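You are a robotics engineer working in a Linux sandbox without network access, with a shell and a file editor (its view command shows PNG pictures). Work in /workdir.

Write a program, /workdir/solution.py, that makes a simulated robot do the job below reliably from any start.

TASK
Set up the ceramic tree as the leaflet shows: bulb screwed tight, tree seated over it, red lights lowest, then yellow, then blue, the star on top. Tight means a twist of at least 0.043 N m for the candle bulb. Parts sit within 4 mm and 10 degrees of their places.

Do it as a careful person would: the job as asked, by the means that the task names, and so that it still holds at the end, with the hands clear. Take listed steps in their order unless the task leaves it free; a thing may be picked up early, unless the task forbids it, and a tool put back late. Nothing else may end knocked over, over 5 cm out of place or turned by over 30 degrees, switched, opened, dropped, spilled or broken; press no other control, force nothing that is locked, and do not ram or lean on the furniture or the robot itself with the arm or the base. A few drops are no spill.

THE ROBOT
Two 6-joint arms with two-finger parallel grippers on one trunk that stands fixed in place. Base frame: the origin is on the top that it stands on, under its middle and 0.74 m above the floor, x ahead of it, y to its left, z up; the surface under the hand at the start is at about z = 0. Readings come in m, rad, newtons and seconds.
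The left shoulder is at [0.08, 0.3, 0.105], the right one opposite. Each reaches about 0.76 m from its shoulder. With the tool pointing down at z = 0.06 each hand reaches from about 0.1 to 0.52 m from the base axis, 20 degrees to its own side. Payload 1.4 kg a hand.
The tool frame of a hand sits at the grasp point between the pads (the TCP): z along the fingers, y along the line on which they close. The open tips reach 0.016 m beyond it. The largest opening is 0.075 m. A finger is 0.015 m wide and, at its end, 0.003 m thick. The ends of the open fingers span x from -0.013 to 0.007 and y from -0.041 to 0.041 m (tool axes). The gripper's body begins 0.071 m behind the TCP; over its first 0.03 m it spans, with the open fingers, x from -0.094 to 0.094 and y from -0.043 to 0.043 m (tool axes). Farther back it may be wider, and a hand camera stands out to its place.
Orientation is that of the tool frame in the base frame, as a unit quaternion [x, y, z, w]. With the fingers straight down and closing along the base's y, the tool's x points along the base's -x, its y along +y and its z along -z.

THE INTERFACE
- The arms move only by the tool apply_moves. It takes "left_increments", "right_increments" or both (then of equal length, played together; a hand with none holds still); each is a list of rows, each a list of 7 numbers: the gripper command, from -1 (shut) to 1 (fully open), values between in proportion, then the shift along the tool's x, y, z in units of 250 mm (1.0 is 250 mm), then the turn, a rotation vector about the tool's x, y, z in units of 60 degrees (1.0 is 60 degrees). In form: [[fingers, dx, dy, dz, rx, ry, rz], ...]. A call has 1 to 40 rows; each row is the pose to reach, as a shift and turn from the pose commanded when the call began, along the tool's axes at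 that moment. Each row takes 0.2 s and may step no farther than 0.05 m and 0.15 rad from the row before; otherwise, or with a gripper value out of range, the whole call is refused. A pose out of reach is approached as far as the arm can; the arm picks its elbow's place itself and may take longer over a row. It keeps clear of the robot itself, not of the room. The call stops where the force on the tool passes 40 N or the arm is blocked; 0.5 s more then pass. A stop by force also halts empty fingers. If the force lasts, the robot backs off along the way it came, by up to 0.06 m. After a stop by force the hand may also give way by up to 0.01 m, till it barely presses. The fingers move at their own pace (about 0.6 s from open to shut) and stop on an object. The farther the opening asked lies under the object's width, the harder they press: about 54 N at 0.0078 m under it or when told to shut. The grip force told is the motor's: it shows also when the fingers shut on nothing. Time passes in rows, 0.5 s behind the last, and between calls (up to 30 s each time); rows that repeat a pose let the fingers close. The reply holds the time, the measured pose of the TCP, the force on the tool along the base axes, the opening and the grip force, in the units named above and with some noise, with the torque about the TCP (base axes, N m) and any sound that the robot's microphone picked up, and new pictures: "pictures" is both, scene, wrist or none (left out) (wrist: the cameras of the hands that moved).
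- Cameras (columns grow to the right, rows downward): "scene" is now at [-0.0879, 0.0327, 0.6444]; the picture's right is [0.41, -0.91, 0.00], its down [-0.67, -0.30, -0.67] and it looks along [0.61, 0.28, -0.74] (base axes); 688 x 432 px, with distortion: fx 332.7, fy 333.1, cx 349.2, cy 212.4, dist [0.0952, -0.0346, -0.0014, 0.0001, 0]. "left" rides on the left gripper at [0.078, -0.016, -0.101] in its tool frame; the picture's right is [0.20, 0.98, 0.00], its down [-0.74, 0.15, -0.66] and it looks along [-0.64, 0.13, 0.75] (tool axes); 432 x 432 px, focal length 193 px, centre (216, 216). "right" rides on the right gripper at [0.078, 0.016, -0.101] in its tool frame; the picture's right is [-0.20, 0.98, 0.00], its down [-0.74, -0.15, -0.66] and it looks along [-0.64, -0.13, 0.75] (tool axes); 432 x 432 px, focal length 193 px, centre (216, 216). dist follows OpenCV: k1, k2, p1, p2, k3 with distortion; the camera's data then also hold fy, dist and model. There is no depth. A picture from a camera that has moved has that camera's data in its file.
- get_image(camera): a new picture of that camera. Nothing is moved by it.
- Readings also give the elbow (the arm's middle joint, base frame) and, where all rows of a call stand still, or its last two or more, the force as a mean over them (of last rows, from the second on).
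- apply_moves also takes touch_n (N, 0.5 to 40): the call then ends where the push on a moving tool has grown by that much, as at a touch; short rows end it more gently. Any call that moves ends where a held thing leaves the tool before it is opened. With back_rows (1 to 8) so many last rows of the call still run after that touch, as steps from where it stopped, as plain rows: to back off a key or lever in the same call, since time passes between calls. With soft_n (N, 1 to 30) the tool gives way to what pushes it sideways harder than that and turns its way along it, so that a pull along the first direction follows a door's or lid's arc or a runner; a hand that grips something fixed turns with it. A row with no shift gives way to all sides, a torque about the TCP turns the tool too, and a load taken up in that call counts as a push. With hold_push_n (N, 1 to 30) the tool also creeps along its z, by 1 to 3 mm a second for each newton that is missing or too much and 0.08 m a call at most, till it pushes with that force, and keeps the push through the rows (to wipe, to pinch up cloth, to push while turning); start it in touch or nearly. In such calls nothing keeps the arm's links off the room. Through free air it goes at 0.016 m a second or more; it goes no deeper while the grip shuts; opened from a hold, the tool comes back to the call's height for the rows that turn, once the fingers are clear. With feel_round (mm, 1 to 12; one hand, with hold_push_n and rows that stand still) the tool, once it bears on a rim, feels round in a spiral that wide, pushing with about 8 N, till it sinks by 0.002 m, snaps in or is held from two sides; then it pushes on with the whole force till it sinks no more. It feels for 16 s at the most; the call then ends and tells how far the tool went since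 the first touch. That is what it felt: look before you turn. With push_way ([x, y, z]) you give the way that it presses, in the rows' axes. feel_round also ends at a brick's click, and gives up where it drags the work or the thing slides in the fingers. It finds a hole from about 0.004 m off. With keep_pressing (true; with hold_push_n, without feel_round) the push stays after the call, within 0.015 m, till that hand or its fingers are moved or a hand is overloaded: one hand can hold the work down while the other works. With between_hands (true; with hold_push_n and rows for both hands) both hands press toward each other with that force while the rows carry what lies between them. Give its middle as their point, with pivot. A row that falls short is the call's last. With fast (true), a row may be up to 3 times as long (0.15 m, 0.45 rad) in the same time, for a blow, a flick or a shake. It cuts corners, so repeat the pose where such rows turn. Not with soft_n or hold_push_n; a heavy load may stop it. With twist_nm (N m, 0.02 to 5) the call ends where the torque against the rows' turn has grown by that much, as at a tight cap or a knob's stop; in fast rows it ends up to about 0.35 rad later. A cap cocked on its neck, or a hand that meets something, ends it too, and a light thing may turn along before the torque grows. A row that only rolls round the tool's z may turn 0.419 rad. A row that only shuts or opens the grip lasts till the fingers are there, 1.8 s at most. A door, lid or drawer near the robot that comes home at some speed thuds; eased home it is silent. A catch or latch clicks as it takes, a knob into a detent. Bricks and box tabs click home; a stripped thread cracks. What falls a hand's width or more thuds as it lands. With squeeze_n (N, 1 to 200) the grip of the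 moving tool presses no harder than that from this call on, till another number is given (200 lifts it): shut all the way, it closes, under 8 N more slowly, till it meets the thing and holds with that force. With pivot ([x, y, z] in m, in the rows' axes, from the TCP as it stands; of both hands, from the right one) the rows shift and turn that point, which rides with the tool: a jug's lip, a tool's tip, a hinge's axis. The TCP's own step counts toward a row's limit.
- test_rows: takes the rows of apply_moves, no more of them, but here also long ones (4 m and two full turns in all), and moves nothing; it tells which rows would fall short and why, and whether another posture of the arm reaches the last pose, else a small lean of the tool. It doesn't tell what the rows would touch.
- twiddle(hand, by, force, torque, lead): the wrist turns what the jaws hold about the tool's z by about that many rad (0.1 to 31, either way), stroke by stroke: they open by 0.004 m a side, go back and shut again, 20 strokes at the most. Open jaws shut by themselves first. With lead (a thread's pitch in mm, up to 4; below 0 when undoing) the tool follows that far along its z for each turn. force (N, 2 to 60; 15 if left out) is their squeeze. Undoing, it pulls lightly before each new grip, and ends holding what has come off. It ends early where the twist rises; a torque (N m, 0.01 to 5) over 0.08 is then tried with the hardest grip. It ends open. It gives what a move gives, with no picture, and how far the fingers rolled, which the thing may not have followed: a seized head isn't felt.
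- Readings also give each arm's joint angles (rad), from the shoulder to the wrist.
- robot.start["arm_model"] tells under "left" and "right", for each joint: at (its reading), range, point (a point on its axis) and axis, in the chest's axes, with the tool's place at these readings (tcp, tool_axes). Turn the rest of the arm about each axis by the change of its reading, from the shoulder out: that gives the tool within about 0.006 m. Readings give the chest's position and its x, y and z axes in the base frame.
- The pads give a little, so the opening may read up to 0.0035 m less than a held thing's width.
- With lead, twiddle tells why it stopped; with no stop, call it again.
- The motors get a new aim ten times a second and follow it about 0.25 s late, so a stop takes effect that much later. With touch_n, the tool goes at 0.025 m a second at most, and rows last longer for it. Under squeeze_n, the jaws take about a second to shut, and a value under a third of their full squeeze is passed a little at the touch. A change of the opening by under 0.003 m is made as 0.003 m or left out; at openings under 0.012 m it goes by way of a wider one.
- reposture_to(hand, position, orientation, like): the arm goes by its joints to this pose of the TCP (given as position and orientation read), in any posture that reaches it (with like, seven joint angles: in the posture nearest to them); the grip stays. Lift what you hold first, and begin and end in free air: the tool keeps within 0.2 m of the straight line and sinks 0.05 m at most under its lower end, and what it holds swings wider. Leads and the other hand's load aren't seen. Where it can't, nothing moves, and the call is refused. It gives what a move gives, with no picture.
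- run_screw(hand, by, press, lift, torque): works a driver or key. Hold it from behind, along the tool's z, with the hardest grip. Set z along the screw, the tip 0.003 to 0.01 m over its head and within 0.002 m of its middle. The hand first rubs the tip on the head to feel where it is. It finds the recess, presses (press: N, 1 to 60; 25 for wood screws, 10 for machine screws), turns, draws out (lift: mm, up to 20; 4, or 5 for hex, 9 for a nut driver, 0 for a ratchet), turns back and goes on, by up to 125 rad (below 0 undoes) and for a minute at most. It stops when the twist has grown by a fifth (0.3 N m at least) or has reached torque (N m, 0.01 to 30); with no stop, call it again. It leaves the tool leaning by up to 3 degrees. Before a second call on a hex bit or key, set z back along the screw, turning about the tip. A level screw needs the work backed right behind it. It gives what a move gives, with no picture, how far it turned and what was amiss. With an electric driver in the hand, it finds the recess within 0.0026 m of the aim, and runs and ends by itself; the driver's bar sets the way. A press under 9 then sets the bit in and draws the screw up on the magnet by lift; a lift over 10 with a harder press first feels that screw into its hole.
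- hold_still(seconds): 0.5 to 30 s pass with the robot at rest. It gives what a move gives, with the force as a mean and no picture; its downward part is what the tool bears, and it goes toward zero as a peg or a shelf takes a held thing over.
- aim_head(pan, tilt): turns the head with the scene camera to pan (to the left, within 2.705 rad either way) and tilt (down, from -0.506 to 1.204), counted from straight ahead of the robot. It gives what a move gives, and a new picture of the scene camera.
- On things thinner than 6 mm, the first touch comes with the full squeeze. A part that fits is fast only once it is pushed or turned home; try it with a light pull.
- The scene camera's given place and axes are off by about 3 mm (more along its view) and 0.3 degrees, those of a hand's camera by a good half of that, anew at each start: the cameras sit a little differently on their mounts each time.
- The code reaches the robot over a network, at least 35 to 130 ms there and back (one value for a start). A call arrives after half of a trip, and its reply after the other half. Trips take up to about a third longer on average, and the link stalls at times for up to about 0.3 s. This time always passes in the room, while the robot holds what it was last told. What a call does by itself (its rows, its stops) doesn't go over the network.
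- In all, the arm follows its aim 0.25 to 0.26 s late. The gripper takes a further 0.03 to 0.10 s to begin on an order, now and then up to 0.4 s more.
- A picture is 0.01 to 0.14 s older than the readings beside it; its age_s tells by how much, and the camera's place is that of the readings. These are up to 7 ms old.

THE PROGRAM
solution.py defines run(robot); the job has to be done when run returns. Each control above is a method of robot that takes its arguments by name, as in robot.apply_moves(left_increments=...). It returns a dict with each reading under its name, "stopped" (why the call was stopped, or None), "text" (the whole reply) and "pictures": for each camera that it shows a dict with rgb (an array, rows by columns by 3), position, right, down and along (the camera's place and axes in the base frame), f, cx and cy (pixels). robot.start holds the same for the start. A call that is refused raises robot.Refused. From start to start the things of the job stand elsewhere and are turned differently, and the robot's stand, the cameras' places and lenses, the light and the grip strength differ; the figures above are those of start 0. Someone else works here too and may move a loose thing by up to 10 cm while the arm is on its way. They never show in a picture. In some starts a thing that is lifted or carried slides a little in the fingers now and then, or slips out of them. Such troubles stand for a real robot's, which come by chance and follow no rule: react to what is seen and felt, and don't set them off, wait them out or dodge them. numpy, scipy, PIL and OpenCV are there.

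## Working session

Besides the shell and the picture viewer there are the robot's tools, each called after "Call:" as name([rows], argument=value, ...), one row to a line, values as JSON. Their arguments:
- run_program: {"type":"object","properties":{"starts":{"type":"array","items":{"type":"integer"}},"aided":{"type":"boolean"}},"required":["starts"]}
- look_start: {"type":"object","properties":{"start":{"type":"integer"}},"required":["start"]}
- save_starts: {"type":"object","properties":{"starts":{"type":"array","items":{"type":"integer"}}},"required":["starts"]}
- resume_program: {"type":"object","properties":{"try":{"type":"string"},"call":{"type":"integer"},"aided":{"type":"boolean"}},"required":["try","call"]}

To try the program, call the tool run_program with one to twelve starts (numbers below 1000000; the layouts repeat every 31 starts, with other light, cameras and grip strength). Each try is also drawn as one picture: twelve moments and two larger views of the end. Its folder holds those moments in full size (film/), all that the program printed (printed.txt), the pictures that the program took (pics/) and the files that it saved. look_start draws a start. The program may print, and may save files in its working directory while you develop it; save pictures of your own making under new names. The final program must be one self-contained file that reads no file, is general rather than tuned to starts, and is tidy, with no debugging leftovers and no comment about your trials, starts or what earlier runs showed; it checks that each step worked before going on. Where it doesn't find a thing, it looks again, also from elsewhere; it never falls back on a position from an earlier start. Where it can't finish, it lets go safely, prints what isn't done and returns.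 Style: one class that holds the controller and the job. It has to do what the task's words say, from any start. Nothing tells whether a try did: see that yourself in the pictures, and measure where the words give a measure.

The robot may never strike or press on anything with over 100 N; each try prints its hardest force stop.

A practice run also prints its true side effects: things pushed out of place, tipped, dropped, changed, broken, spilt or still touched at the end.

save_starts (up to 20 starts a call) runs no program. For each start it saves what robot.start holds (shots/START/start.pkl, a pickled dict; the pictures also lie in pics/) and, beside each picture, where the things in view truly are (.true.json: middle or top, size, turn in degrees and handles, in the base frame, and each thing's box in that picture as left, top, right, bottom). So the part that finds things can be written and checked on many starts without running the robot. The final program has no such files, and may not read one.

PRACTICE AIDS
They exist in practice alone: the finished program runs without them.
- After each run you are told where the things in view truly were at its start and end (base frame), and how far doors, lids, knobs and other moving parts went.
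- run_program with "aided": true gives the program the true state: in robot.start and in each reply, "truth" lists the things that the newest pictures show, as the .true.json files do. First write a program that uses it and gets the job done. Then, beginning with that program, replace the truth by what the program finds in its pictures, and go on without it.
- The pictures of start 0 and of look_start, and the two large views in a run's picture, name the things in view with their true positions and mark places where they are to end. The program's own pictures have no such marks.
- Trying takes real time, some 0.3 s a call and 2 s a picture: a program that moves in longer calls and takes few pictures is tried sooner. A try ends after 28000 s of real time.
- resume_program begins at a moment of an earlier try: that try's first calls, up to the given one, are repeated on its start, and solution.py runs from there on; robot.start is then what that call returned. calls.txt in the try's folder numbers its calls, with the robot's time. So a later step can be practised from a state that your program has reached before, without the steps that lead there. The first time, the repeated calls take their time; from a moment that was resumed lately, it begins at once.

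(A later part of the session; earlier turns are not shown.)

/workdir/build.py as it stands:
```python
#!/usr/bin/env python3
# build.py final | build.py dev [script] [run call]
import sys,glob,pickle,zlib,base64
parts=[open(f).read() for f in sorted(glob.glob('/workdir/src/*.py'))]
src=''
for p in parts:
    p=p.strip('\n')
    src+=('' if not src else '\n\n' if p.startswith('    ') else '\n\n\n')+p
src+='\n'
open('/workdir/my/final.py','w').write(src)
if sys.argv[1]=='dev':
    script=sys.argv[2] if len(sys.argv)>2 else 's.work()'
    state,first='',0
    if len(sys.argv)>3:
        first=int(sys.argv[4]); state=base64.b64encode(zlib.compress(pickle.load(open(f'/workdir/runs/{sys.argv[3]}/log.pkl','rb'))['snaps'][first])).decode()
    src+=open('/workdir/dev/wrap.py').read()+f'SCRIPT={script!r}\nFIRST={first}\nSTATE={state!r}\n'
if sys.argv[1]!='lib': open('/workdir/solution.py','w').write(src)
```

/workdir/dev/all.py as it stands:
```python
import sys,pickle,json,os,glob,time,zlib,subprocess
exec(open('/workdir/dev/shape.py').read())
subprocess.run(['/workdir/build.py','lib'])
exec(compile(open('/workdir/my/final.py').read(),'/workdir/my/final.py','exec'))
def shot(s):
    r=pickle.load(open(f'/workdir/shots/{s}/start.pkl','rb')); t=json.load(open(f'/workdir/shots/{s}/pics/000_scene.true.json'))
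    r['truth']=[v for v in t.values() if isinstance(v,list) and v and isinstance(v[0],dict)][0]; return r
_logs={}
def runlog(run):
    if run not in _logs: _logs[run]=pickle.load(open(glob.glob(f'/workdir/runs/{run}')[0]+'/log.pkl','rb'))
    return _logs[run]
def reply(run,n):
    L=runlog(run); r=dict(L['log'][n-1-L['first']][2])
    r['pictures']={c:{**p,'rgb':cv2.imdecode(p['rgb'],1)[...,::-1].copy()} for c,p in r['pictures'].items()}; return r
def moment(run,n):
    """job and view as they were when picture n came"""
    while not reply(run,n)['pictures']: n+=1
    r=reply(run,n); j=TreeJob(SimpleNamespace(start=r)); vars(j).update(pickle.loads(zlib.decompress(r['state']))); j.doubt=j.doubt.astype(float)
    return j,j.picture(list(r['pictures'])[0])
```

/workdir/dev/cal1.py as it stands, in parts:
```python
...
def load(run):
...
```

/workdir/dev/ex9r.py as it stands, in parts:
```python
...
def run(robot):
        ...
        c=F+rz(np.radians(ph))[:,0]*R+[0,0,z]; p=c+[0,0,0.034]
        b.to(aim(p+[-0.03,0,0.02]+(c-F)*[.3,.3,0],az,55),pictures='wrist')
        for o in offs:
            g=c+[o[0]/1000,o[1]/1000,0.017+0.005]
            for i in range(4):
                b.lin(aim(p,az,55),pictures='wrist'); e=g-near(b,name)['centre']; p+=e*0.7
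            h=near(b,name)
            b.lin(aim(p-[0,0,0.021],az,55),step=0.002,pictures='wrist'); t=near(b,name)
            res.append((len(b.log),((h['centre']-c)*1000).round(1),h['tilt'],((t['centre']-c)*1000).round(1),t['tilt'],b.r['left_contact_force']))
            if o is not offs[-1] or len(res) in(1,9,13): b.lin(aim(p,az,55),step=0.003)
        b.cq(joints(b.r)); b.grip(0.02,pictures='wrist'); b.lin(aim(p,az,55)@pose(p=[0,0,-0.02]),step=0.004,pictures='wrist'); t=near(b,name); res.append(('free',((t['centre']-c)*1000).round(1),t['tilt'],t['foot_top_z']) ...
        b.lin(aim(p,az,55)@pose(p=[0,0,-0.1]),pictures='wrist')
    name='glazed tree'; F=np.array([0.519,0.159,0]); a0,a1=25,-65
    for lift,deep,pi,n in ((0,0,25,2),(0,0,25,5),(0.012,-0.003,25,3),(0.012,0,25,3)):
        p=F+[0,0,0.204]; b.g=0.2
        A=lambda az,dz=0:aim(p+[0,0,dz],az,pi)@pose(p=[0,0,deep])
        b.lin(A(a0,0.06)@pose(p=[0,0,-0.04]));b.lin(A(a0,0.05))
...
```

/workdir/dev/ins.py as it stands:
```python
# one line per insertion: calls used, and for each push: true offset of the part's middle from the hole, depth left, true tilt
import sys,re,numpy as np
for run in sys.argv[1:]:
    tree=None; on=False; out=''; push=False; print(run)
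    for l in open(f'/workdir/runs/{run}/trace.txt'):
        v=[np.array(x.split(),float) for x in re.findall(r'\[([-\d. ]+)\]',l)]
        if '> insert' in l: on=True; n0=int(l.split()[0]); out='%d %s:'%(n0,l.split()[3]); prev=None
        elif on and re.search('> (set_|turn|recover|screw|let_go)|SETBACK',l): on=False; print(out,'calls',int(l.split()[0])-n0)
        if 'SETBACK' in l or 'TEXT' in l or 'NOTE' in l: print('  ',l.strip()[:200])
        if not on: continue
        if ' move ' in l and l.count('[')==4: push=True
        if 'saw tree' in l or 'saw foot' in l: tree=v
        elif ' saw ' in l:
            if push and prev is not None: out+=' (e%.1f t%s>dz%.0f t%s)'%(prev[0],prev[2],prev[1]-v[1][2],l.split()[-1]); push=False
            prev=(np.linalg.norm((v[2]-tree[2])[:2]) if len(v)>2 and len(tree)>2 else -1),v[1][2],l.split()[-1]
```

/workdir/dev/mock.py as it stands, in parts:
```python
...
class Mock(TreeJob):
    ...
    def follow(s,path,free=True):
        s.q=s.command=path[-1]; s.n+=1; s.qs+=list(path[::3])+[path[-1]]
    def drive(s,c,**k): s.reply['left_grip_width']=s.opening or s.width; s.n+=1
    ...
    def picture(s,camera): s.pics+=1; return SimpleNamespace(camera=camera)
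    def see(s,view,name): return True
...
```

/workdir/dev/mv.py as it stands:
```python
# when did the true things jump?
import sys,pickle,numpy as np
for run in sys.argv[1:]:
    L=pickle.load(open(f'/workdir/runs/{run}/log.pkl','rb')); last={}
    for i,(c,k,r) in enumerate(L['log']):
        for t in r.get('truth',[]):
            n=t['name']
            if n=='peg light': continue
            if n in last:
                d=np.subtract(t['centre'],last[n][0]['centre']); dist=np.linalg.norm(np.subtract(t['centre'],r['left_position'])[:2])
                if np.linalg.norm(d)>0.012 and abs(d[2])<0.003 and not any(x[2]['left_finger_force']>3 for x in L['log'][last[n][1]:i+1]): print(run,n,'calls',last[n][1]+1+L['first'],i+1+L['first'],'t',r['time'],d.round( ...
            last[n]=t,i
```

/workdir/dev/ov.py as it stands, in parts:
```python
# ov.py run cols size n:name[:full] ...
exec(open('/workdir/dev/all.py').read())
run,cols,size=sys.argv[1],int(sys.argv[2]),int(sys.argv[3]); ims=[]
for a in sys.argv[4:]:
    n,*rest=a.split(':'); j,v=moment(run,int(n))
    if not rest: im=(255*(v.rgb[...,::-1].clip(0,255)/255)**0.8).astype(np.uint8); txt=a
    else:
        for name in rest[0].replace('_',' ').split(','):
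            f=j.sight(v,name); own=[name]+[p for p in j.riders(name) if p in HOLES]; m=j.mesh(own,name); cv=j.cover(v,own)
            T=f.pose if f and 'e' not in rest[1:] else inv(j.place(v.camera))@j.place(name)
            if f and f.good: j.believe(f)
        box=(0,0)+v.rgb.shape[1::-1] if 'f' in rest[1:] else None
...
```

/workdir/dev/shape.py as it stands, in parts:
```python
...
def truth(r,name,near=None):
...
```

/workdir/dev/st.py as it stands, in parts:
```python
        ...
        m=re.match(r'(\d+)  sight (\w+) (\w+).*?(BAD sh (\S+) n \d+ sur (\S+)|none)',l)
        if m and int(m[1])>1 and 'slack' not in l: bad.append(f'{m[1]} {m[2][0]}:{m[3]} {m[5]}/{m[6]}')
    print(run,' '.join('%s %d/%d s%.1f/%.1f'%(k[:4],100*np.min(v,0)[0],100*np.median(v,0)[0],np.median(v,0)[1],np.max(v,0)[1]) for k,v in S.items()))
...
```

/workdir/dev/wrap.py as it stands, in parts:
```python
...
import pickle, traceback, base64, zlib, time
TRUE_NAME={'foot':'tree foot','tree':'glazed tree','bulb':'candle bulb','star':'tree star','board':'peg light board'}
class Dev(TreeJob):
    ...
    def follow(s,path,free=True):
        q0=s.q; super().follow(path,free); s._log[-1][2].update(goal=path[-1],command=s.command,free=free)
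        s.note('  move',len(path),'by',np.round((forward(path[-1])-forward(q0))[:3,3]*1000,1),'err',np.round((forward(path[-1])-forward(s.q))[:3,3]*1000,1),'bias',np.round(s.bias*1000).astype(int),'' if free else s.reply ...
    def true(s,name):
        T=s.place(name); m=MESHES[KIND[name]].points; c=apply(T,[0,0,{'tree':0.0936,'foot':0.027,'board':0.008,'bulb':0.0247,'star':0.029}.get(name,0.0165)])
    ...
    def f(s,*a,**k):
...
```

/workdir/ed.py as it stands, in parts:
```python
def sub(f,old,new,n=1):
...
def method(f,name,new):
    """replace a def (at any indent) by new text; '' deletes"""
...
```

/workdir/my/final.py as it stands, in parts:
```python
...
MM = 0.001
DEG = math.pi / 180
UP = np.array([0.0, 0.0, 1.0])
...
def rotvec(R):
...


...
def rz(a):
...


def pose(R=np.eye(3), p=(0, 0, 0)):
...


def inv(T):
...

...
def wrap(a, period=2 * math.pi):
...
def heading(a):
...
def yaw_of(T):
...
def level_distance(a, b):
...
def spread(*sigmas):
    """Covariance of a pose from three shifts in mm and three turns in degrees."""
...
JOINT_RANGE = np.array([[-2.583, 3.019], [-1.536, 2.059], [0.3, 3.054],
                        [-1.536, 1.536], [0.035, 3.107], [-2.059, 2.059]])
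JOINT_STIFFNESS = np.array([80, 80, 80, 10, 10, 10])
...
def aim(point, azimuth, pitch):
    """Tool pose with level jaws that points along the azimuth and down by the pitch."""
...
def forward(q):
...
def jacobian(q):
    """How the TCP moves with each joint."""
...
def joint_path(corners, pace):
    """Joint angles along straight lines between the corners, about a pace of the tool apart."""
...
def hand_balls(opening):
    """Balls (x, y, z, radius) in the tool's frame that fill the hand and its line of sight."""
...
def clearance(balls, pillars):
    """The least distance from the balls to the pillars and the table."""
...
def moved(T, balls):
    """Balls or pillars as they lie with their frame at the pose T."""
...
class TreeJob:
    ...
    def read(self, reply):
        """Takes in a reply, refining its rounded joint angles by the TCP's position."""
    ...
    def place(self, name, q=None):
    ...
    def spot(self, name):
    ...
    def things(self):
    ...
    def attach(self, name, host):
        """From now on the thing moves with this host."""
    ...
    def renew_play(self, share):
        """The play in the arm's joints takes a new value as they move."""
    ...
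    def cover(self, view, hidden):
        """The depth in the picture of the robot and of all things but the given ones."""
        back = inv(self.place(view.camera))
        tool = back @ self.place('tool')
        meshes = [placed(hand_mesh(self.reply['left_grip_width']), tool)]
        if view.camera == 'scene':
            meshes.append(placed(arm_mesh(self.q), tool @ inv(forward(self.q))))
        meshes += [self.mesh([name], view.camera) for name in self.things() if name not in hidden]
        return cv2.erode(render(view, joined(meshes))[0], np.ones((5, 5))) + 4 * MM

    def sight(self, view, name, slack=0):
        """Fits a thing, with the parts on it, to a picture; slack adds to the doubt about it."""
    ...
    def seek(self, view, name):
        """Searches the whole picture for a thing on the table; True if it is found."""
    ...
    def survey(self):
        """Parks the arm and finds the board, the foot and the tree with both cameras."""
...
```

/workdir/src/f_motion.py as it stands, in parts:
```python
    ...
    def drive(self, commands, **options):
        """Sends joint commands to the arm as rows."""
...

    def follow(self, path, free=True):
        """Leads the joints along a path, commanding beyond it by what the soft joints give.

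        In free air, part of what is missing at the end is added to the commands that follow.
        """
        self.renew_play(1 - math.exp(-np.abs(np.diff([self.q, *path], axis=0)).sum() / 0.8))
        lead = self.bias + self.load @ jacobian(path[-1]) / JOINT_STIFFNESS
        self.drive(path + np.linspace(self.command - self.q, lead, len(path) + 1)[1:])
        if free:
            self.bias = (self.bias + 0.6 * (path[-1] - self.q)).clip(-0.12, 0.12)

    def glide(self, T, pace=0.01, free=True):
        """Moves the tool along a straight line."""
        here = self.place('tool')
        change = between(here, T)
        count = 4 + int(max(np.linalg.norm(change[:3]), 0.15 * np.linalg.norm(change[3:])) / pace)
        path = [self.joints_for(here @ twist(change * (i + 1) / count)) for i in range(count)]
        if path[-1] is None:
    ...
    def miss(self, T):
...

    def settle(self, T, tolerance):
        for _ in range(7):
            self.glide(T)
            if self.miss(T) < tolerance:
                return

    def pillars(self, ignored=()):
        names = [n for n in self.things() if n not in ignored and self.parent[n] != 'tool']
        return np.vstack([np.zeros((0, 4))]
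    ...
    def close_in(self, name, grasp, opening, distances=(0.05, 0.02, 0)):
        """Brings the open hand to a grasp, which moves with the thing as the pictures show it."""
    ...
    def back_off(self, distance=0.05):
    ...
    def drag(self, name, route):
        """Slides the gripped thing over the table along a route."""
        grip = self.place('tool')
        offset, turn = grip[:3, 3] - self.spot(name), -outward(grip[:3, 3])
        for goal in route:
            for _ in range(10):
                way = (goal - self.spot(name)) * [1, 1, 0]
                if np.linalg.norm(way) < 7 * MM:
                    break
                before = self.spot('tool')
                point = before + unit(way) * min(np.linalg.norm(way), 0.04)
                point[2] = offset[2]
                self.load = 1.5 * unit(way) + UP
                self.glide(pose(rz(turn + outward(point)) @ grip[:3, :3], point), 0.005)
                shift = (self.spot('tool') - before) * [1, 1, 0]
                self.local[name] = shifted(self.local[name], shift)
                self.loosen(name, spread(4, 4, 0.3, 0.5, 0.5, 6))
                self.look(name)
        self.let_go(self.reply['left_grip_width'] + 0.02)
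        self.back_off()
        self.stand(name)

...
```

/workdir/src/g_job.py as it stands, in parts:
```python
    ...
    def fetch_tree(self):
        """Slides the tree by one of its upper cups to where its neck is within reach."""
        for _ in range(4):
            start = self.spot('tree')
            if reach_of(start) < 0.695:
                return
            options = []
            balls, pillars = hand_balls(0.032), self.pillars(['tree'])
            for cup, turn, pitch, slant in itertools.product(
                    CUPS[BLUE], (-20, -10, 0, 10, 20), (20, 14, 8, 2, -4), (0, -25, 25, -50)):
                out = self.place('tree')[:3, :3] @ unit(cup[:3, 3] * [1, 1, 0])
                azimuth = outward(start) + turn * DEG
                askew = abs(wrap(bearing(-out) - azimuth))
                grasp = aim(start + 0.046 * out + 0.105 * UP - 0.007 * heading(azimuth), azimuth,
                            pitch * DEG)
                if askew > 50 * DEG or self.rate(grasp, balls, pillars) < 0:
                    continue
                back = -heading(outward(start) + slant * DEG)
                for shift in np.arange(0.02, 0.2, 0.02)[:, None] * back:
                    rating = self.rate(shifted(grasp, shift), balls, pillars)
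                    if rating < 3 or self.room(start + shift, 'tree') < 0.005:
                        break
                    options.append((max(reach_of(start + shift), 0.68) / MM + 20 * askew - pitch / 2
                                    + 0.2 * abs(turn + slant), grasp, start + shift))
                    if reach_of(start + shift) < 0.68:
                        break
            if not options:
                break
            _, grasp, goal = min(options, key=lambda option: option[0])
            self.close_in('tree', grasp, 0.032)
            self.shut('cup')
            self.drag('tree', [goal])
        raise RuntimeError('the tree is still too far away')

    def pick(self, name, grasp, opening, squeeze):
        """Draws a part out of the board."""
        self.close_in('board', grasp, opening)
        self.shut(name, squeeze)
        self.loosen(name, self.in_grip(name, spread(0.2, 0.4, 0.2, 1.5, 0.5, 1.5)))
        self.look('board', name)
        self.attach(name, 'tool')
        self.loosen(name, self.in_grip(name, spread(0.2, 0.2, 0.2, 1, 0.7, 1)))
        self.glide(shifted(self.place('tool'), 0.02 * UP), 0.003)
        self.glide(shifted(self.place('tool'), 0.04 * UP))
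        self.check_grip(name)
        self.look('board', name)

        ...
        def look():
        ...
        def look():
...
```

```bash
cd /workdir; R=$(ls runs | grep ^019); python3 dev/mv.py $R; python3 dev/st.py $R; python3 dev/ins.py $R | grep -v SETB | tr '\n' ' ' | sed 's/019_start/\n/g'; echo; awk '$1>=131 && $1<=150' runs/019_start5/trace.txt | grep -v ' move' | sed 's/ \+/ /g' | cut -c1-170;  awk '$1>=36 && $1<=44' runs/019_start6/trace.txt | grep -v ' move' | sed 's/ \+/ /g'| cut -c1-170
```

```text
019_start1 boar 69/77 s0.8/1.1 foot 79/85 s0.6/1.8 tree 60/67 s0.9/3.5 bulb 83/86 s0.7/1.1 red 70/87 s1.2/2.6
    2 s:board 0.21/0.3, 2 s:board 0.24/1.0, 2 s:foot 0.30/2.7, 2 s:foot 0.27/3.4
019_start10 boar 77/79 s0.8/2.1 foot 76/83 s0.6/3.1 tree 49/64 s0.8/3.8 bulb 81/83 s0.5/0.8 red 71/84 s1.4/2.7
    2 s:board 0.18/1.2, 2 s:foot 0.23/1.3, 2 s:foot 0.35/1.6, 46 tree SLACK
019_start12 boar 66/76 s0.6/1.3 foot 79/83 s0.7/2.1 tree 56/67 s0.7/3.4 bulb 83/85 s1.1/1.4 red 71/87 s1.0/2.2
    2 s:board 0.26/3.8, 2 s:board 0.30/0.9, 2 s:foot 0.23/1.9, 2 s:foot 0.23/2.6
019_start4 boar 80/83 s0.7/1.3 foot 78/83 s0.6/2.1 tree 53/69 s0.9/3.4 bulb 87/89 s0.7/1.0 red 73/87 s0.9/2.2
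    2 s:board 0.23/2.6, 2 s:board 0.28/0.9, 2 s:foot 0.23/4.0, 2 s:foot 0.23/1.5, 99 tree SLACK
019_start5 boar 75/80 s0.8/1.2 foot 81/84 s0.6/1.3 tree 54/66 s0.9/2.2 bulb 86/87 s0.6/1.1 red 65/83 s1.2/2.5
    2 s:board 0.30/0.8, 2 s:foot 0.25/3.1, 2 s:foot 0.24/3.0
019_start6 boar 63/68 s0.8/1.6 foot 74/80 s0.8/2.2 tree 44/59 s0.8/3.2 bulb 76/79 s1.4/1.9 red 62/71 s2.0/3.0
    2 s:board 0.24/1.4, 2 s:board 0.31/0.4, 2 s:foot 0.22/2.6, 2 s:foot 0.22/2.6, 42 l:tree 0.07/1.7, 45 s:tree 0.05/0.2, 45 tree SLACK, 46 l:tree None/None, 127 s:foot None/None
019_start7 boar 77/79 s0.8/2.9 foot 81/84 s0.8/2.8 tree 53/65 s0.9/2.3 bulb 86/89 s0.7/1.0 red 72/80 s1.1/2.3
    2 s:board 0.21/1.4, 2 s:board 0.25/0.4, 2 s:foot 0.37/1.1, 2 s:foot 0.23/2.0
019_start9 boar 67/70 s0.8/1.8 foot 73/81 s0.7/1.5 tree 47/56 s0.8/2.1 bulb 78/85 s1.0/1.5 red 61/78 s2.4/3.2
    2 s:board 0.25/3.3, 2 s:board 0.31/0.5, 2 s:foot 0.24/2.8, 2 s:foot 0.25/2.4

1 65 bulb: (e0.4 t0>dz10 t0) calls 8 155 red: (e0.7 t1>dz11 t1) calls 23 
10 82 bulb: (e0.4 t0>dz11 t0) calls 19 177 red: (e0.6 t0>dz9 t1) calls 18 
12 63 bulb: (e0.1 t0>dz10 t0) calls 9 152 red: (e0.5 t1>dz13 t1) calls 24 
4 66 bulb: (e0.5 t0>dz10 t0) calls 13 151 red: (e1.0 t1>dz10 t1) calls 31 
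5 61 bulb: (e0.2 t0>dz10 t0) calls 9 155 red: (e2.1 t1>dz12 t1) calls 25 
6 59 bulb: (e0.3 t1>dz10 t0) calls 9 140 red: (e1.8 t1>dz10 t0) calls 17 
7 67 bulb: (e0.4 t0>dz11 t0) calls 9 152 red: (e1.0 t0>dz12 t0) calls 15 
9 59 bulb: (e0.1 t0>dz10 t0) calls 19 158 red: (e2.6 t1>dz13 t1) calls 11 
134 saw board sh 0.77 n 1042 sur 0.6 [-0.1 0.3 0.2 0.1 0.1 -0.1] at [331.1 -34.2 -0. ] err [-0.9 -4.2 -0. ] 0 0.2 0
134 > shut red light 3 45 t=239
136 saw board sh 0.75 n 1052 sur 1.1 [ 0.1 -0.5 -0. -0. 0. 0. ] at [331.1 -34.2 -0. ] err [-0.9 -4.2 -0. ] 0 0.2 0
136 SETBACK pick the red light 3 is not seen where it should be
136 > recover t=242
136 > let_go t=242
139 > survey t=248
139 > travel t=248
141 saw board sh 0.83 n 386 sur 0.7 [ 1.5 -0.1 1.8 0. 0.1 0. ] at [330.9 -34.1 -0. ] err
141 saw tree sh 0.77 n 346 sur 0.9 [ 3. 0. -3.3 -0. 0.1 0. ] at [496.1 106.2 26.9] err [ 1. -2.5 -1.5] -1 0.6 0
142 saw board sh 0.82 n 430 sur 0.9 [ 1.2 -1.8 -0. -0. -0.2 0.1] at [330.9 -34.1 -0. ] err
142 saw tree sh 0.74 n 331 sur 1.1 [ 1.3 -1.6 -0.9 0.2 -0.1 -0.1] at [496.2 106.4 26.8] err [ 1.2 -2.5 -1.6] -1 0.6 0
142 > set_light 4 t=255
142 > pick red light 3 45 t=255
142 > close_in board t=255
142 > travel board t=255
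145 saw board sh 0.82 n 1026 sur 0.7 [ 0.5 0. 0.2 0. -0.1 -0.2] at [330.9 -34. -0. ] err [-1.1 -4. -0. ] 0 0.2 0
147 saw board sh 0.77 n 1071 sur 0.8 [ 0.6 0.2 -0.2 0. -0. -0.1] at [330.9 -34. -0. ] err [-1.1 -4. -0. ] 0 0.2 0
150 saw board sh 0.76 n 1048 sur 0.9 [-0.6 -0.3 0. 0. 0.1 -0.1] at [330.9 -34. -0. ] err [-1.1 -4. -0. ] 0 0.2 0
150 > shut red light 3 45 t=271
42 sight left tree BAD sh 0.07 n 545 sur 1.7 [ 3.6 1.7 1. -0. -0.2 0.2]
42 sight left tree BAD sh 0.18 n 618 sur 3.0 slack [ 55.7 17.6 4.9 -0.4 -0.2 -17.4]
42 SETBACK close_in the tree is not seen where it should be
42 > recover t=79
43 > survey t=83
43 > travel t=83
```

```bash
cd /workdir; cat > dev/mv.py <<'E'
# when did the true things jump?
import sys,pickle,numpy as np
for run in sys.argv[1:]:
    L=pickle.load(open(f'/workdir/runs/{run}/log.pkl','rb')); last={}
    for i,(c,k,r) in enumerate(L['log']):
        for t in r.get('truth',[]):
            n=t['name']
            if n=='peg light': continue
            if n in last:
                old,j=last[n]; d=np.subtract(t['centre'],old['centre']); dist=lambda x:np.linalg.norm(np.subtract(old['centre'],x['left_position'])[:2])
                if np.linalg.norm(d)>0.008 and abs(d[2])<0.003 and not any(x[2]['left_finger_force']>3 and dist(x[2])<0.08 for x in L['log'][j:i+1]): print(run,n,'calls',j+1+L['first'],i+1+L['first'],'t',L['log'][j][2]['time'],r['time'],d.round(3),t['yaw']-old['yaw'],'tcp dist %.3f %.3f'%(dist(L['log'][j][2]),dist(r)))
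            last[n]=t,i
E
sed -i 's/int(m\[1\])>1 and/int(m[1])>2 and/' dev/st.py
python3 dev/mv.py $(ls runs | grep '^01[89]'); awk '$1>=26 && $1<=42' runs/019_start6/trace.txt | sed 's/ \+/ /g; s/bias.*//'| cut -c1-170 | tail -8;  awk '$1>=40 && $1<=50' runs/019_start10/trace.txt | sed 's/ \+/ /g; s/bias.*//'| cut -c1-170
```

```text
018_start1 tree foot calls 1 2 t 1.2 7.6 [-0.02  -0.052  0.   ] 1.0 tcp dist 0.321 0.023
018_start1 tree star calls 13 14 t 24.9 27.9 [-0.012 -0.004  0.   ] 3.0 tcp dist 0.273 0.261
018_start1 candle bulb calls 13 14 t 24.9 27.9 [-0.015 -0.003  0.   ] 3.0 tcp dist 0.257 0.240
018_start1 tree star calls 15 16 t 28.7 32.1 [-0.016 -0.008  0.   ] 6.0 tcp dist 0.274 0.258
018_start1 candle bulb calls 15 16 t 28.7 32.1 [-0.022 -0.008  0.   ] 6.0 tcp dist 0.255 0.231
018_start1 tree star calls 17 18 t 32.9 35.4 [-0.007 -0.004  0.   ] 2.0 tcp dist 0.276 0.268
018_start1 candle bulb calls 17 18 t 32.9 35.4 [-0.009 -0.003  0.   ] 2.0 tcp dist 0.254 0.242
38 move 6 by [ -5.2 0.9 -25.7] err [ -5.6 1.3 -25.1] 
39 move 6 by [ -5.6 1.3 -25.1] err [ -6.2 1.2 -24.2] 
40 move 6 by [ -6.2 1.2 -24.1] err [ -8.8 0.5 -23. ] 
41 move 6 by [ -8.8 0.5 -23. ] err [ -8.7 -0.3 -22.3] 
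42 sight left tree BAD sh 0.07 n 545 sur 1.7 [ 3.6 1.7 1. -0. -0.2 0.2]
42 sight left tree BAD sh 0.18 n 618 sur 3.0 slack [ 55.7 17.6 4.9 -0.4 -0.2 -17.4]
42 SETBACK close_in the tree is not seen where it should be
42 > recover t=79
40 move 6 by [ 8. -7.1 -19.9] err [-0.9 -0.4 5.4] 
41 move 4 by [-1.2 -0.3 5.1] err [ 1.1 -1. 2. ] 
42 move 4 by [ 1. -1. 1.9] err [-0.7 -0.2 3.7] 
43 move 4 by [-0.8 -0.2 3.6] err [ 1. -0.1 2.9] 
44 move 4 by [ 1. -0.1 2.9] err [-1.2 0.4 -4.2] 
45 move 4 by [-1.2 0.4 -4.2] err [ 0.4 -0. 0.2] 
46 saw tree sh 0.54 n 755 sur 0.7 SLACK [ 9. -2.1 0.8 -0.1 -0. -0.1] at [777.9 -8. -0.1] err [16.9 -6. -0.5] -1 0.0 0
46 SETBACK close_in a pose is out of reach
46 > recover t=87
47 move 12 by [-14.7 14.4 44.8] err [-0. 3.1 1.4] 
47 > survey t=91
47 > travel t=91
48 move 28 by [-459.4 237.5 70.9] err [-0. 0.6 -3.4] 
49 saw board sh 0.79 n 415 sur 0.5 [ 0.4 0.1 0.1 -0.1 0. -0. ] at [332.4 73.5 0. ] err
49 saw foot sh 0.91 n 145 sur 0.7 [-0.7 -0.8 0. -0. -0.1 0. ] at [515.4 186.4 0. ] err [ 6.3 -0.6 0. ] 0 0.1 0
49 saw tree sh 0.79 n 288 sur 3.8 [-3.8 2.3 -3.2 -0. 0. -0.1] at [774.2 -5.8 -0.1] err [13.2 -3.8 -0.5] -1 0.0 0
50 saw board sh 0.82 n 533 sur 1.1 [-1.1 -2.2 0.2 0. -0.1 0.2] at [332.9 73.7 0. ] err
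50 saw foot sh 0.90 n 163 sur 0.9 [-1.9 0.8 1. -0.1 -0. -0. ] at [516. 186.1 0.1] err [ 7. -0.9 0.1] 0 0.1 0
50 saw tree sh 0.73 n 264 sur 2.4 [-0.8 -2. -3.1 0.1 0.1 -0.1] at [772.6 -5.8 -0.2] err [11.6 -3.8 -0.6] -1 0.0 0
50 > fetch_foot t=99
50 > fetch_tree t=99
50 > close_in tree t=99
50 > travel tree t=99
```

```bash
cd /workdir; tr() { awk -v a=$2 -v b=$3 '$1>=a && $1<=b' runs/$1/trace.txt | sed 's/ \+/ /g; s/bias.*//'| cut -c1-150; }; declare -f tr | sed 's/^tr /trc /' > dev/fn.sh; tr 019_start6 28 37; tr 019_start10 33 39 | grep -v move; python3 dev/ov.py 019_start6 3 430 30:tree:f 33:tree:f 42:tree:f:e
```

```text
28 move 3 by [0. 0. 0.] err [0.4 1.6 0.2] 
30 move 12 by [-18.4 9. 44.8] err [0.7 0.4 2.3] 
31 saw foot sh 0.79 n 437 sur 1.0 [-1.7 -2.9 0.5 -0.1 0.1 -5.3] at [491.1 109.9 0. ] err [ 1.1 -1.1 0. ] -1 0.0 0
31 > fetch_tree t=58
31 > close_in tree t=58
31 > travel tree t=58
32 move 7 by [133.8 -24.5 34.5] err [ 2.4 -0.1 -2.2] 
33 saw tree sh 0.59 n 626 sur 1.1 [ 1.7 2. -0.8 -0. 0.1 0.1] at [761.6 57.7 -0.1] err [ 1.7 -0.3 -0.5] 0 0.1 0
34 move 7 by [108.4 13.2 13.3] err [ -4.3 -9.2 -26.3] 
35 move 6 by [ -2.9 -8.2 -27.1] err [ -8.7 -5.2 -26.4] 
36 move 6 by [ -8.7 -5.2 -26.4] err [ -6.7 -0.7 -26.1] 
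37 move 6 by [ -6.7 -0.7 -26.1] err [ -5.2 0.9 -25.7] 
34 saw tree sh 0.68 n 708 sur 0.5 [-1.1 -0.4 0.6 -0.1 -0. -0.2] at [767.3 -5.8 -0.1] err [ 6.4 -3.9 -0.5] 0 0.0 0
37 saw tree sh 0.57 n 684 sur 1.4 [ 2.5 -1.2 1.4 -0. -0.3 -0.2] at [768.3 -5.7 -0.1] err [ 7.3 -3.7 -0.5] 0 0.0 0
39 saw tree sh 0.57 n 795 sur 2.2 [ 2.5 -1.2 0.3 -0.1 0.1 -0.1] at [769.1 -5.4 -0.1] err [ 8.1 -3.4 -0.5] 0 0.0 0
```

View /workdir/my/m.jpg

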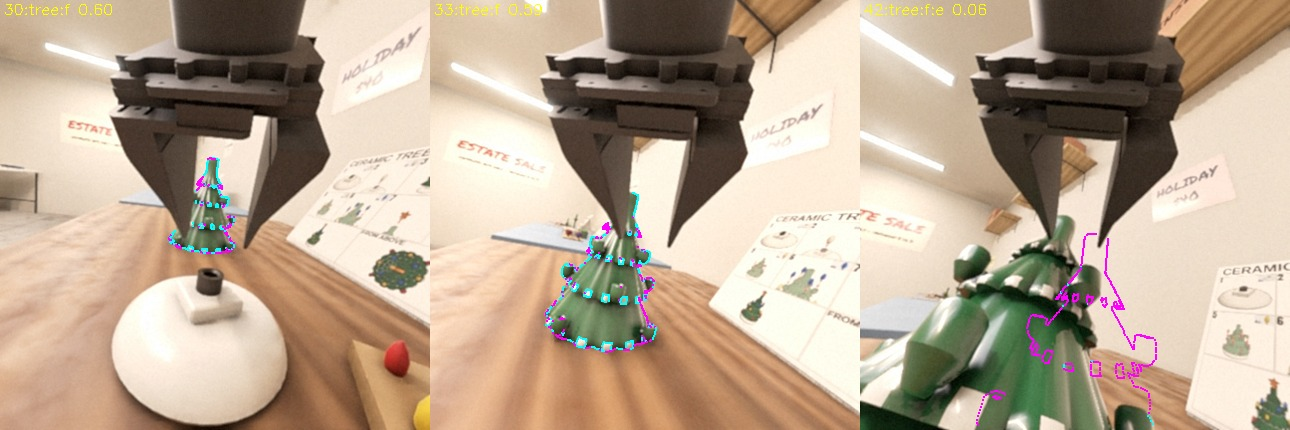

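```bash
cd /workdir; cat > dev/tt.py <<'E'
# tt.py run first last name : true pose over calls (nearest to the TCP)
import sys,pickle,numpy as np
L=pickle.load(open(f'/workdir/runs/{sys.argv[1]}/log.pkl','rb')); last=None
for n in range(int(sys.argv[2]),min(int(sys.argv[3]),len(L['log'])+L['first'])+1):
    r=L['log'][n-1-L['first']][2]; ts=[t for t in r.get('truth',[]) if sys.argv[4] in t['name']]
    if ts:
        t=min(ts,key=lambda t:np.linalg.norm(np.subtract(t['centre'],r['left_position'])))
        print(n,t['centre'],t['yaw'],t['tilt'],'tcp',np.round(r['left_position'],3),r['left_grip_width'],r['left_contact_force'])
E
python3 dev/tt.py 019_start6 33 46 glazed; grep -n 'Sound\|sound\|heard' runs/019_start6/trace.txt | head
```

```text
33 [0.76, 0.058, 0.094] 173.0 0 tcp [0.603 0.091 0.139] 0.0322 [-2.8, 1.2, -0.8]
34 [0.738, 0.129, 0.115] 142.0 24 tcp [0.716 0.114 0.178] 0.0326 [-2.9, 2.0, 1.6]
35 [0.743, 0.128, 0.115] 141.0 27 tcp [0.721 0.111 0.178] 0.0326 [-0.9, 1.8, 4.3]
36 [0.742, 0.124, 0.116] 142.0 27 tcp [0.719 0.106 0.177] 0.0326 [-2.2, 2.6, 3.7]
37 [0.741, 0.123, 0.116] 142.0 28 tcp [0.718 0.104 0.177] 0.0326 [-3.0, 1.9, 4.4]
38 [0.741, 0.123, 0.116] 142.0 28 tcp [0.718 0.104 0.176] 0.0326 [0.3, 1.1, 7.9]
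39 [0.742, 0.123, 0.116] 142.0 28 tcp [0.719 0.104 0.175] 0.0326 [-1.6, 2.4, 7.5]
40 [0.744, 0.123, 0.116] 142.0 28 tcp [0.721 0.105 0.174] 0.0326 [1.6, 1.7, 9.2]
41 [0.744, 0.124, 0.116] 142.0 28 tcp [0.721 0.106 0.174] 0.0326 [0.1, 1.9, 9.1]
42 [0.744, 0.124, 0.116] 141.0 28 tcp [0.721 0.106 0.174] 0.0326 [-0.6, 1.4, 8.0]
43 [0.729, 0.133, 0.112] 142.0 20 tcp [0.703 0.119 0.176] 0.0326 [0.7, 2.0, 5.7]
44 [0.706, 0.143, 0.094] 151.0 0 tcp [0.248 0.273 0.178] 0.0322 [1.2, -0.9, 0.8]
45 [0.706, 0.143, 0.094] 151.0 0 tcp [0.248 0.273 0.178] 0.0322 [0.5, 0.1, 0.7]
46 [0.706, 0.143, 0.094] 151.0 0 tcp [0.248 0.273 0.178] 0.0322 [0.3, 0.3, 1.1]
```

```bash
cd /workdir; python3 dev/ov.py 019_start10 3 430 39:tree:f 46:tree:f 46:tree:f:e; cat > /tmp/a.py <<'E'
exec(open('/workdir/dev/all.py').read())
import re
for n in (34,37,39,46):
    j,v=moment('019_start10',n); print(n,j.q,j.spot('left')*1000,j.reply['left_contact_force'])
E={}
for run in sorted(os.listdir('runs')):
    if run[:3] not in('018','019'): continue
    for l in open(f'runs/{run}/trace.txt'):
        if ' > ' in l: ph=l.split()[2]+(' tree' if 'shut tree' in l else ''); first=True
        elif ' move ' in l and l.count('[')==3:
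            v=[np.array(x.split(),float) for x in re.findall(r'\[([-\d. ]+)\]',l)]; E.setdefault((ph,first),[]).append(np.linalg.norm(v[1])); first=False
for k,e in E.items(): print(k,len(e),np.percentile(e,[50,95,99,100]))
E
python3 /tmp/a.py; for r in $(ls runs | grep ^019); do awk '/> fetch_tree/{f++} f==1 && /> set_bulb/{exit} f==1 && /saw tree/' runs/$r/trace.txt | sed 's/.*sur \([0-9.]*\).*err \[ *\([-0-9.]*\).*/\1:\2/' | tr '\n' ' '; echo; done
```

```text
34 [0.25 0.7  1.2  0.23 1.33 0.  ] [526.29 146.98 113.45] [-1.1, 0.5, 0.4]
37 [ 0.26  1.08  0.75 -0.01  1.09 -0.05] [625.65 109.23  85.9 ] [-1.4, -0.3, 0.1]
39 [ 0.27  1.18  0.64 -0.01  1.09 -0.05] [635.6  102.43  61.95] [-0.8, 0.4, 1.0]
46 [ 0.27  1.28  0.53  0.01  1.1  -0.04] [642.27  96.38  41.06] [-4.7, 1.1, -0.5]
('travel', True) 220 [ 2.94  5.6   6.82 31.69]
('travel', False) 1299 [ 1.39  3.58  5.49 28.28]
('drag', True) 22 [ 9.38 17.95 18.73 18.92]
('drag', False) 67 [ 2.61  9.65 11.31 12.98]
('let_go', True) 142 [ 2.71  6.65  8.37 19.83]
('recover', True) 14 [ 3.13 21.   38.3  42.62]
('shut', True) 58 [4.11 5.85 6.35 6.72]
('shut', False) 58 [1.67 2.84 3.38 4.03]
('let_go', False) 63 [1.02 2.35 3.47 4.85]
('shut tree', True) 22 [ 4.99  6.51 11.82 13.23]
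('shut tree', False) 205 [ 1.9   8.04 12.38 14.53]
0.9:4.2 1.3:3.4 2.8:3. 1.0:3. 1.0:1.2 0.3:1.6 0.2:1.2 0.6:2.9 
0.5:6.4 1.4:7.3 2.2:8.1 0.7:16.9 3.8:13.2 2.4:11.6 
1.1:-4. 1.4:-3.7 0.5:-3.7 1.4:-3.6 0.3:-2.2 0.3:-2.1 0.2:-1.8 0.3:-1.7 0.7:-2.4 
1.4:-3.2 1.3:-3.2 0.5:-3.2 1.0:-3.1 0.6:-4.8 0.3:-5.6 0.7:-3. 
0.5:-0. 1.1:-0.6 2.2:-1. 0.8:-0.8 1.8:-1.2 0.5:0.2 0.3:-0.2 0.5:-1. 
1.1:1.7 3.2:0.6 
1.3:-2.6 1.7:-2.7 0.7:-2.7 0.5:-2.6 0.7:-4.1 0.4:-5.1 0.4:-5.5 0.4:-4.4 
0.6:3.3 1.3:2.9 0.6:2.8 0.8:2.8 0.6:4. 0.2:4.9 0.1:4.2 0.5:4.4 
```

View /workdir/my/m.jpg

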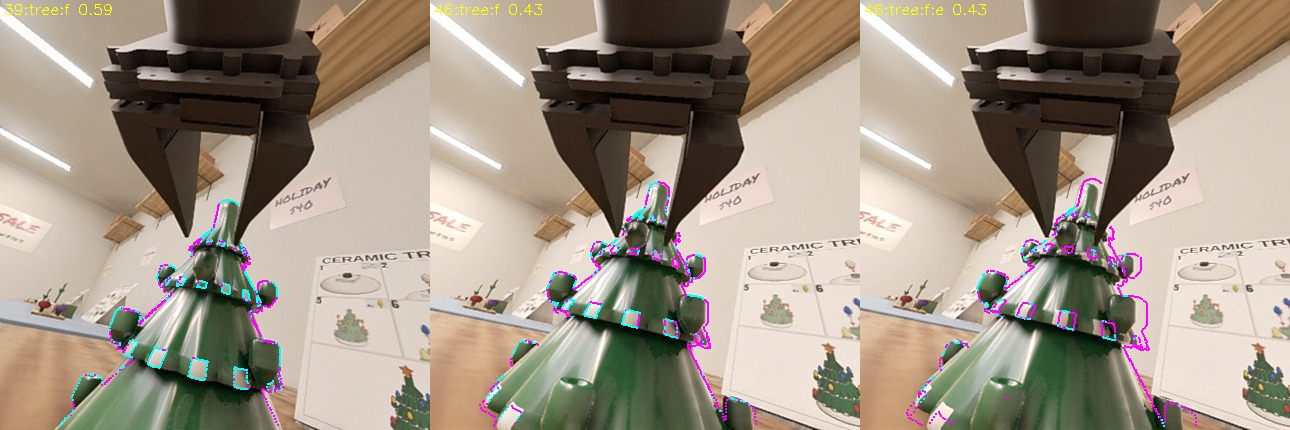

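```bash
cd /workdir; cat > /tmp/a.py <<'E'
exec(open('/workdir/dev/all.py').read())
run='019_start10'
for n in range(34,72):
    if 'left' not in reply(run,n)['pictures']: continue
    j,v=moment(run,n); f=j.sight(v,'tree',spread(8,8,8,3,3,3)); W=truth(j.reply,'glazed tree'); W=W@pose(rz(round(wrap(yaw_of(j.place('tree'))-yaw_of(W))/(math.pi/2))*math.pi/2))
    C=W@inv(f.pose); T=C@inv(j.local['left']); F=forward(j.q)
    print(n,'%.2f'%f.share,j.q[1:5],'cam true-read',((C-v.told)[:3,3]*1000).round(1),'rot',(rotvec(T[:3,:3]@F[:3,:3].T)/DEG).round(1),W[:2,3]*1000,[t['tilt'] for t in j.reply['truth'] if 'glazed' in t['name']])
E
python3 /tmp/a.py
```

```text
34 0.66 [0.7  1.2  0.23 1.33] cam true-read [-7.6 -1.   5.4] rot [-0.5 -5.7 -0.7] [761.  -2.] [0]
37 0.58 [ 1.08  0.75 -0.01  1.09] cam true-read [-12.    1.9   9.3] rot [-0.3 -5.7 -0.4] [761.  -2.] [0]
39 0.58 [ 1.18  0.64 -0.01  1.09] cam true-read [-14.7   3.1   8.5] rot [-0.2 -6.  -0.2] [761.  -2.] [0]
46 0.52 [1.28 0.53 0.01 1.1 ] cam true-read [-21.5   4.4   7.3] rot [-0.2 -6.3 -0.1] [761.  -2.] [0]
50 0.77 [-0.38  1.82  1.32  1.33] cam true-read [-19.9  -9.9 -15.8] rot [-0.6 -7.5 -0. ] [761.  -2.] [0]
52 0.72 [0.71 1.06 0.21 1.15] cam true-read [-8.2  1.6  7.1] rot [-0.2 -6.2 -0.5] [761.  -2.] [0]
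55 0.57 [ 1.1   0.8  -0.2   1.08] cam true-read [-13.    3.   11.8] rot [ 0.2 -5.5 -0.2] [761.  -2.] [0]
57 0.54 [ 1.17  0.77 -0.23  1.09] cam true-read [-13.4   2.9  11.1] rot [ 0.1 -5.9 -0.3] [761.  -2.] [0]
59 0.52 [ 1.25  0.68 -0.22  1.09] cam true-read [-14.8   3.8  10.6] rot [-0.1 -5.9 -0.3] [761.  -2.] [0]
62 0.52 [ 1.03  1.15 -0.5   1.11] cam true-read [-10.2   3.1  11.8] rot [ 0.  -5.7 -0.2] [731.   3.] [0]
64 0.50 [ 0.89  1.41 -0.61  1.09] cam true-read [-8.7  2.9 11.8] rot [-0.2 -6.  -0.5] [692.   0.] [0]
66 0.51 [ 0.77  1.63 -0.71  1.07] cam true-read [-10.2   0.1  12.5] rot [-0.1 -5.7  0.3] [651.  -6.] [0]
70 0.56 [ 0.63  1.71 -0.66  1.06] cam true-read [-11.4  -2.6  12.5] rot [-0.2 -6.  -0.5] [650.  -5.] [0]
```

```bash
cd /workdir; cat > /tmp/e.py <<'E'
exec(open('/workdir/ed.py').read())
f='f_motion.py'
method(f,'follow','''
    def follow(self, path, free=True):
        """Leads the joints along a path, commanding beyond it by what the soft joints give.

        In free air, part of what is missing at the end is added to the commands that follow.
        Gives the distance by which the tool misses the path's end.
        """
        self.renew_play(1 - math.exp(-np.abs(np.diff([self.q, *path], axis=0)).sum() / 0.8))
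        J = jacobian(path[-1])
        lead = self.bias + self.load @ J / JOINT_STIFFNESS
        self.drive(path + np.linspace(self.command - self.q, lead, len(path) + 1)[1:])
        missing = path[-1] - self.q
        distance = np.linalg.norm(J @ missing)
        if free:
            self.bias = (self.bias + 0.6 * missing / max(1, distance / 0.01)).clip(-0.12, 0.12)
        return distance
''')
method(f,'settle','''
    def settle(self, T, tolerance):
        """Glides to a pose until the tool is there or something holds it back."""
        for count in range(7):
            self.glide(T)
            if self.miss(T) < tolerance or count and self.miss(T) > 8 * MM:
                return
''')
method(f,'travel','''
    def route_to(self, goal):
        """The shortest of some raised paths to the joint angles that keeps clear of the things."""
        if goal is None:
            raise RuntimeError('a pose is out of reach')
        balls, pillars = self.balls(), self.pillars()
        lifts = [np.array([0, -shoulder, elbow, 0, 0, 0]) for shoulder, elbow
                 in ((0, 0), (0.1, 0), (0.25, 0.25), (0.3, 0.1), (0.55, 0.35), (0.65, 0.15))]
        best = -1, None
        for one, two in sorted(itertools.product(lifts, lifts), key=lambda v: -v[0][1] - v[1][1]):
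            corners = np.clip([self.q, self.q + one, goal + two, goal], *JOINT_RANGE.T)
            path = joint_path(corners[[True, one.any(), two.any(), True]], 0.025)
            tools = [self.place('tool', q) for q in [self.q, *path]]
            gaps = np.array([clearance(moved(T, balls), pillars) for T in tools])
            points = np.array(tools)[:, :3, 3]
            wanted = np.minimum(*(gaps[i] + 0.2 * np.linalg.norm(points - points[i], axis=1)
                                  for i in (0, -1))).clip(None, 0.025)
            best = max(best, ((gaps - wanted).min(), path), key=lambda option: option[0])
            if best[0] > -2 * MM:
                break
        return best[1]

    def travel(self, goal, toward=None):
        """Moves through free air to the joint angles.

        The tree is tall enough to be hit if it has been moved, so the last stretch toward it goes
        in short legs, with a look if the hand is pushed aside or the tree stands without its foot.
        """
        path = self.route_to(goal)
        if toward != 'tree':
            self.follow(path)
            return
        place, first = self.spot('tree'), max(len(path) - 4, 1)
        for end in range(first, len(path) + 1):
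            pushed = self.follow(path[:end] if end == first else [path[end - 1]] * 2) > 8 * MM
            if pushed or end == first or self.parent['foot'] is None:
                if self.see(self.picture('left'), 'tree') is False \\
                        or level_distance(self.spot('tree'), place) > 0.012:
                    self.follow(path[:end][:-4:-1])
                    raise RuntimeError('the tree has moved')
''')
f='g_job.py'
sub(f,"hand_balls(0.032), self.pillars(['tree'])","hand_balls(0.03), self.pillars(['tree'])")
sub(f,"self.close_in('tree', grasp, 0.032)","self.close_in('tree', grasp, 0.03)")
sub(f,"""                grasp = aim(start + 0.046 * out + 0.105 * UP - 0.007 * heading(azimuth), azimuth,
                            pitch * DEG)
""","""                short = (7 + 4 * askew) * MM * heading(azimuth)
                grasp = aim(start + 0.046 * out + 0.105 * UP - short, azimuth, pitch * DEG)
""")
sub(f,"""        self.look('board', name)
        self.attach(name, 'tool')
""","""        self.see(self.look('board'), name)
        self.attach(name, 'tool')
""")
sub(f,"        self.back_off()\n        self.survey()","""        self.bias = np.zeros(6)
        self.back_off()
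        self.seek(self.picture('scene'), 'tree')
        self.survey()""")
sub('dev/wrap.py',"q0=s.q; super().follow(path,free);","q0=s.q; out=super().follow(path,free);")
sub('dev/wrap.py',"'' if free else s.reply['left_torque'])\n","'' if free else s.reply['left_torque']); return out\n")
sub('dev/mock.py',"+[path[-1]]","+[path[-1]]; return 0")
E
python3 /tmp/e.py; python3 dev/mock.py 8 | cut -c1-200; ./build.py dev; . dev/fn.sh; trc 019_start4 92 100 | grep -v move
```

```text
8 r4/46  T72 r4/46  T72 r4/46 y4/46 y2/50 y2/54  T-71 y2/50 b3/50 b3/50 b2/46 b0/46 star0,42 393 220 18s
95 saw tree sh 0.61 n 722 sur 0.5 [-0.2 0.3 0.4 0.1 0.1 0. ] at [690.6 43.3 14.4] err [0.3 0.1 3. ] 0 0.5 1
96 saw foot sh 0.88 n 76 sur 0.6 [-0.7 0.5 0.8 0. -0.1 0. ] at [516.3 195.8 -0. ] err [-3.7 0.7 -0. ] 1 0.1 0
96 saw tree sh 0.81 n 190 sur 2.3 [-1.2 1.3 -5.6 0.4 0.5 -0. ] at [687. 44.1 11.9] err [-2.4 0.7 0.5] 0 1.0 1
98 saw tree sh 0.60 n 720 sur 0.3 [ 0. 0. 0.2 0. -0. -0.1] at [676.6 55.7 65.2] err [-9. 4.4 -3.2] 0 0.5 0
99 saw foot sh 0.86 n 114 sur 0.3 [-0.6 -0.2 0.8 0. -0.1 -0. ] at [516.5 195.7 0. ] err [-3.5 0.6 0. ] 1 0.1 0
99 saw tree sh 0.81 n 196 sur 2.1 SLACK [ 4.8 -4. 2.5 0.4 0.8 0.5] at [680.5 52.9 69. ] err [-3.7 1.3 0.5] 0 0.5 0
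```

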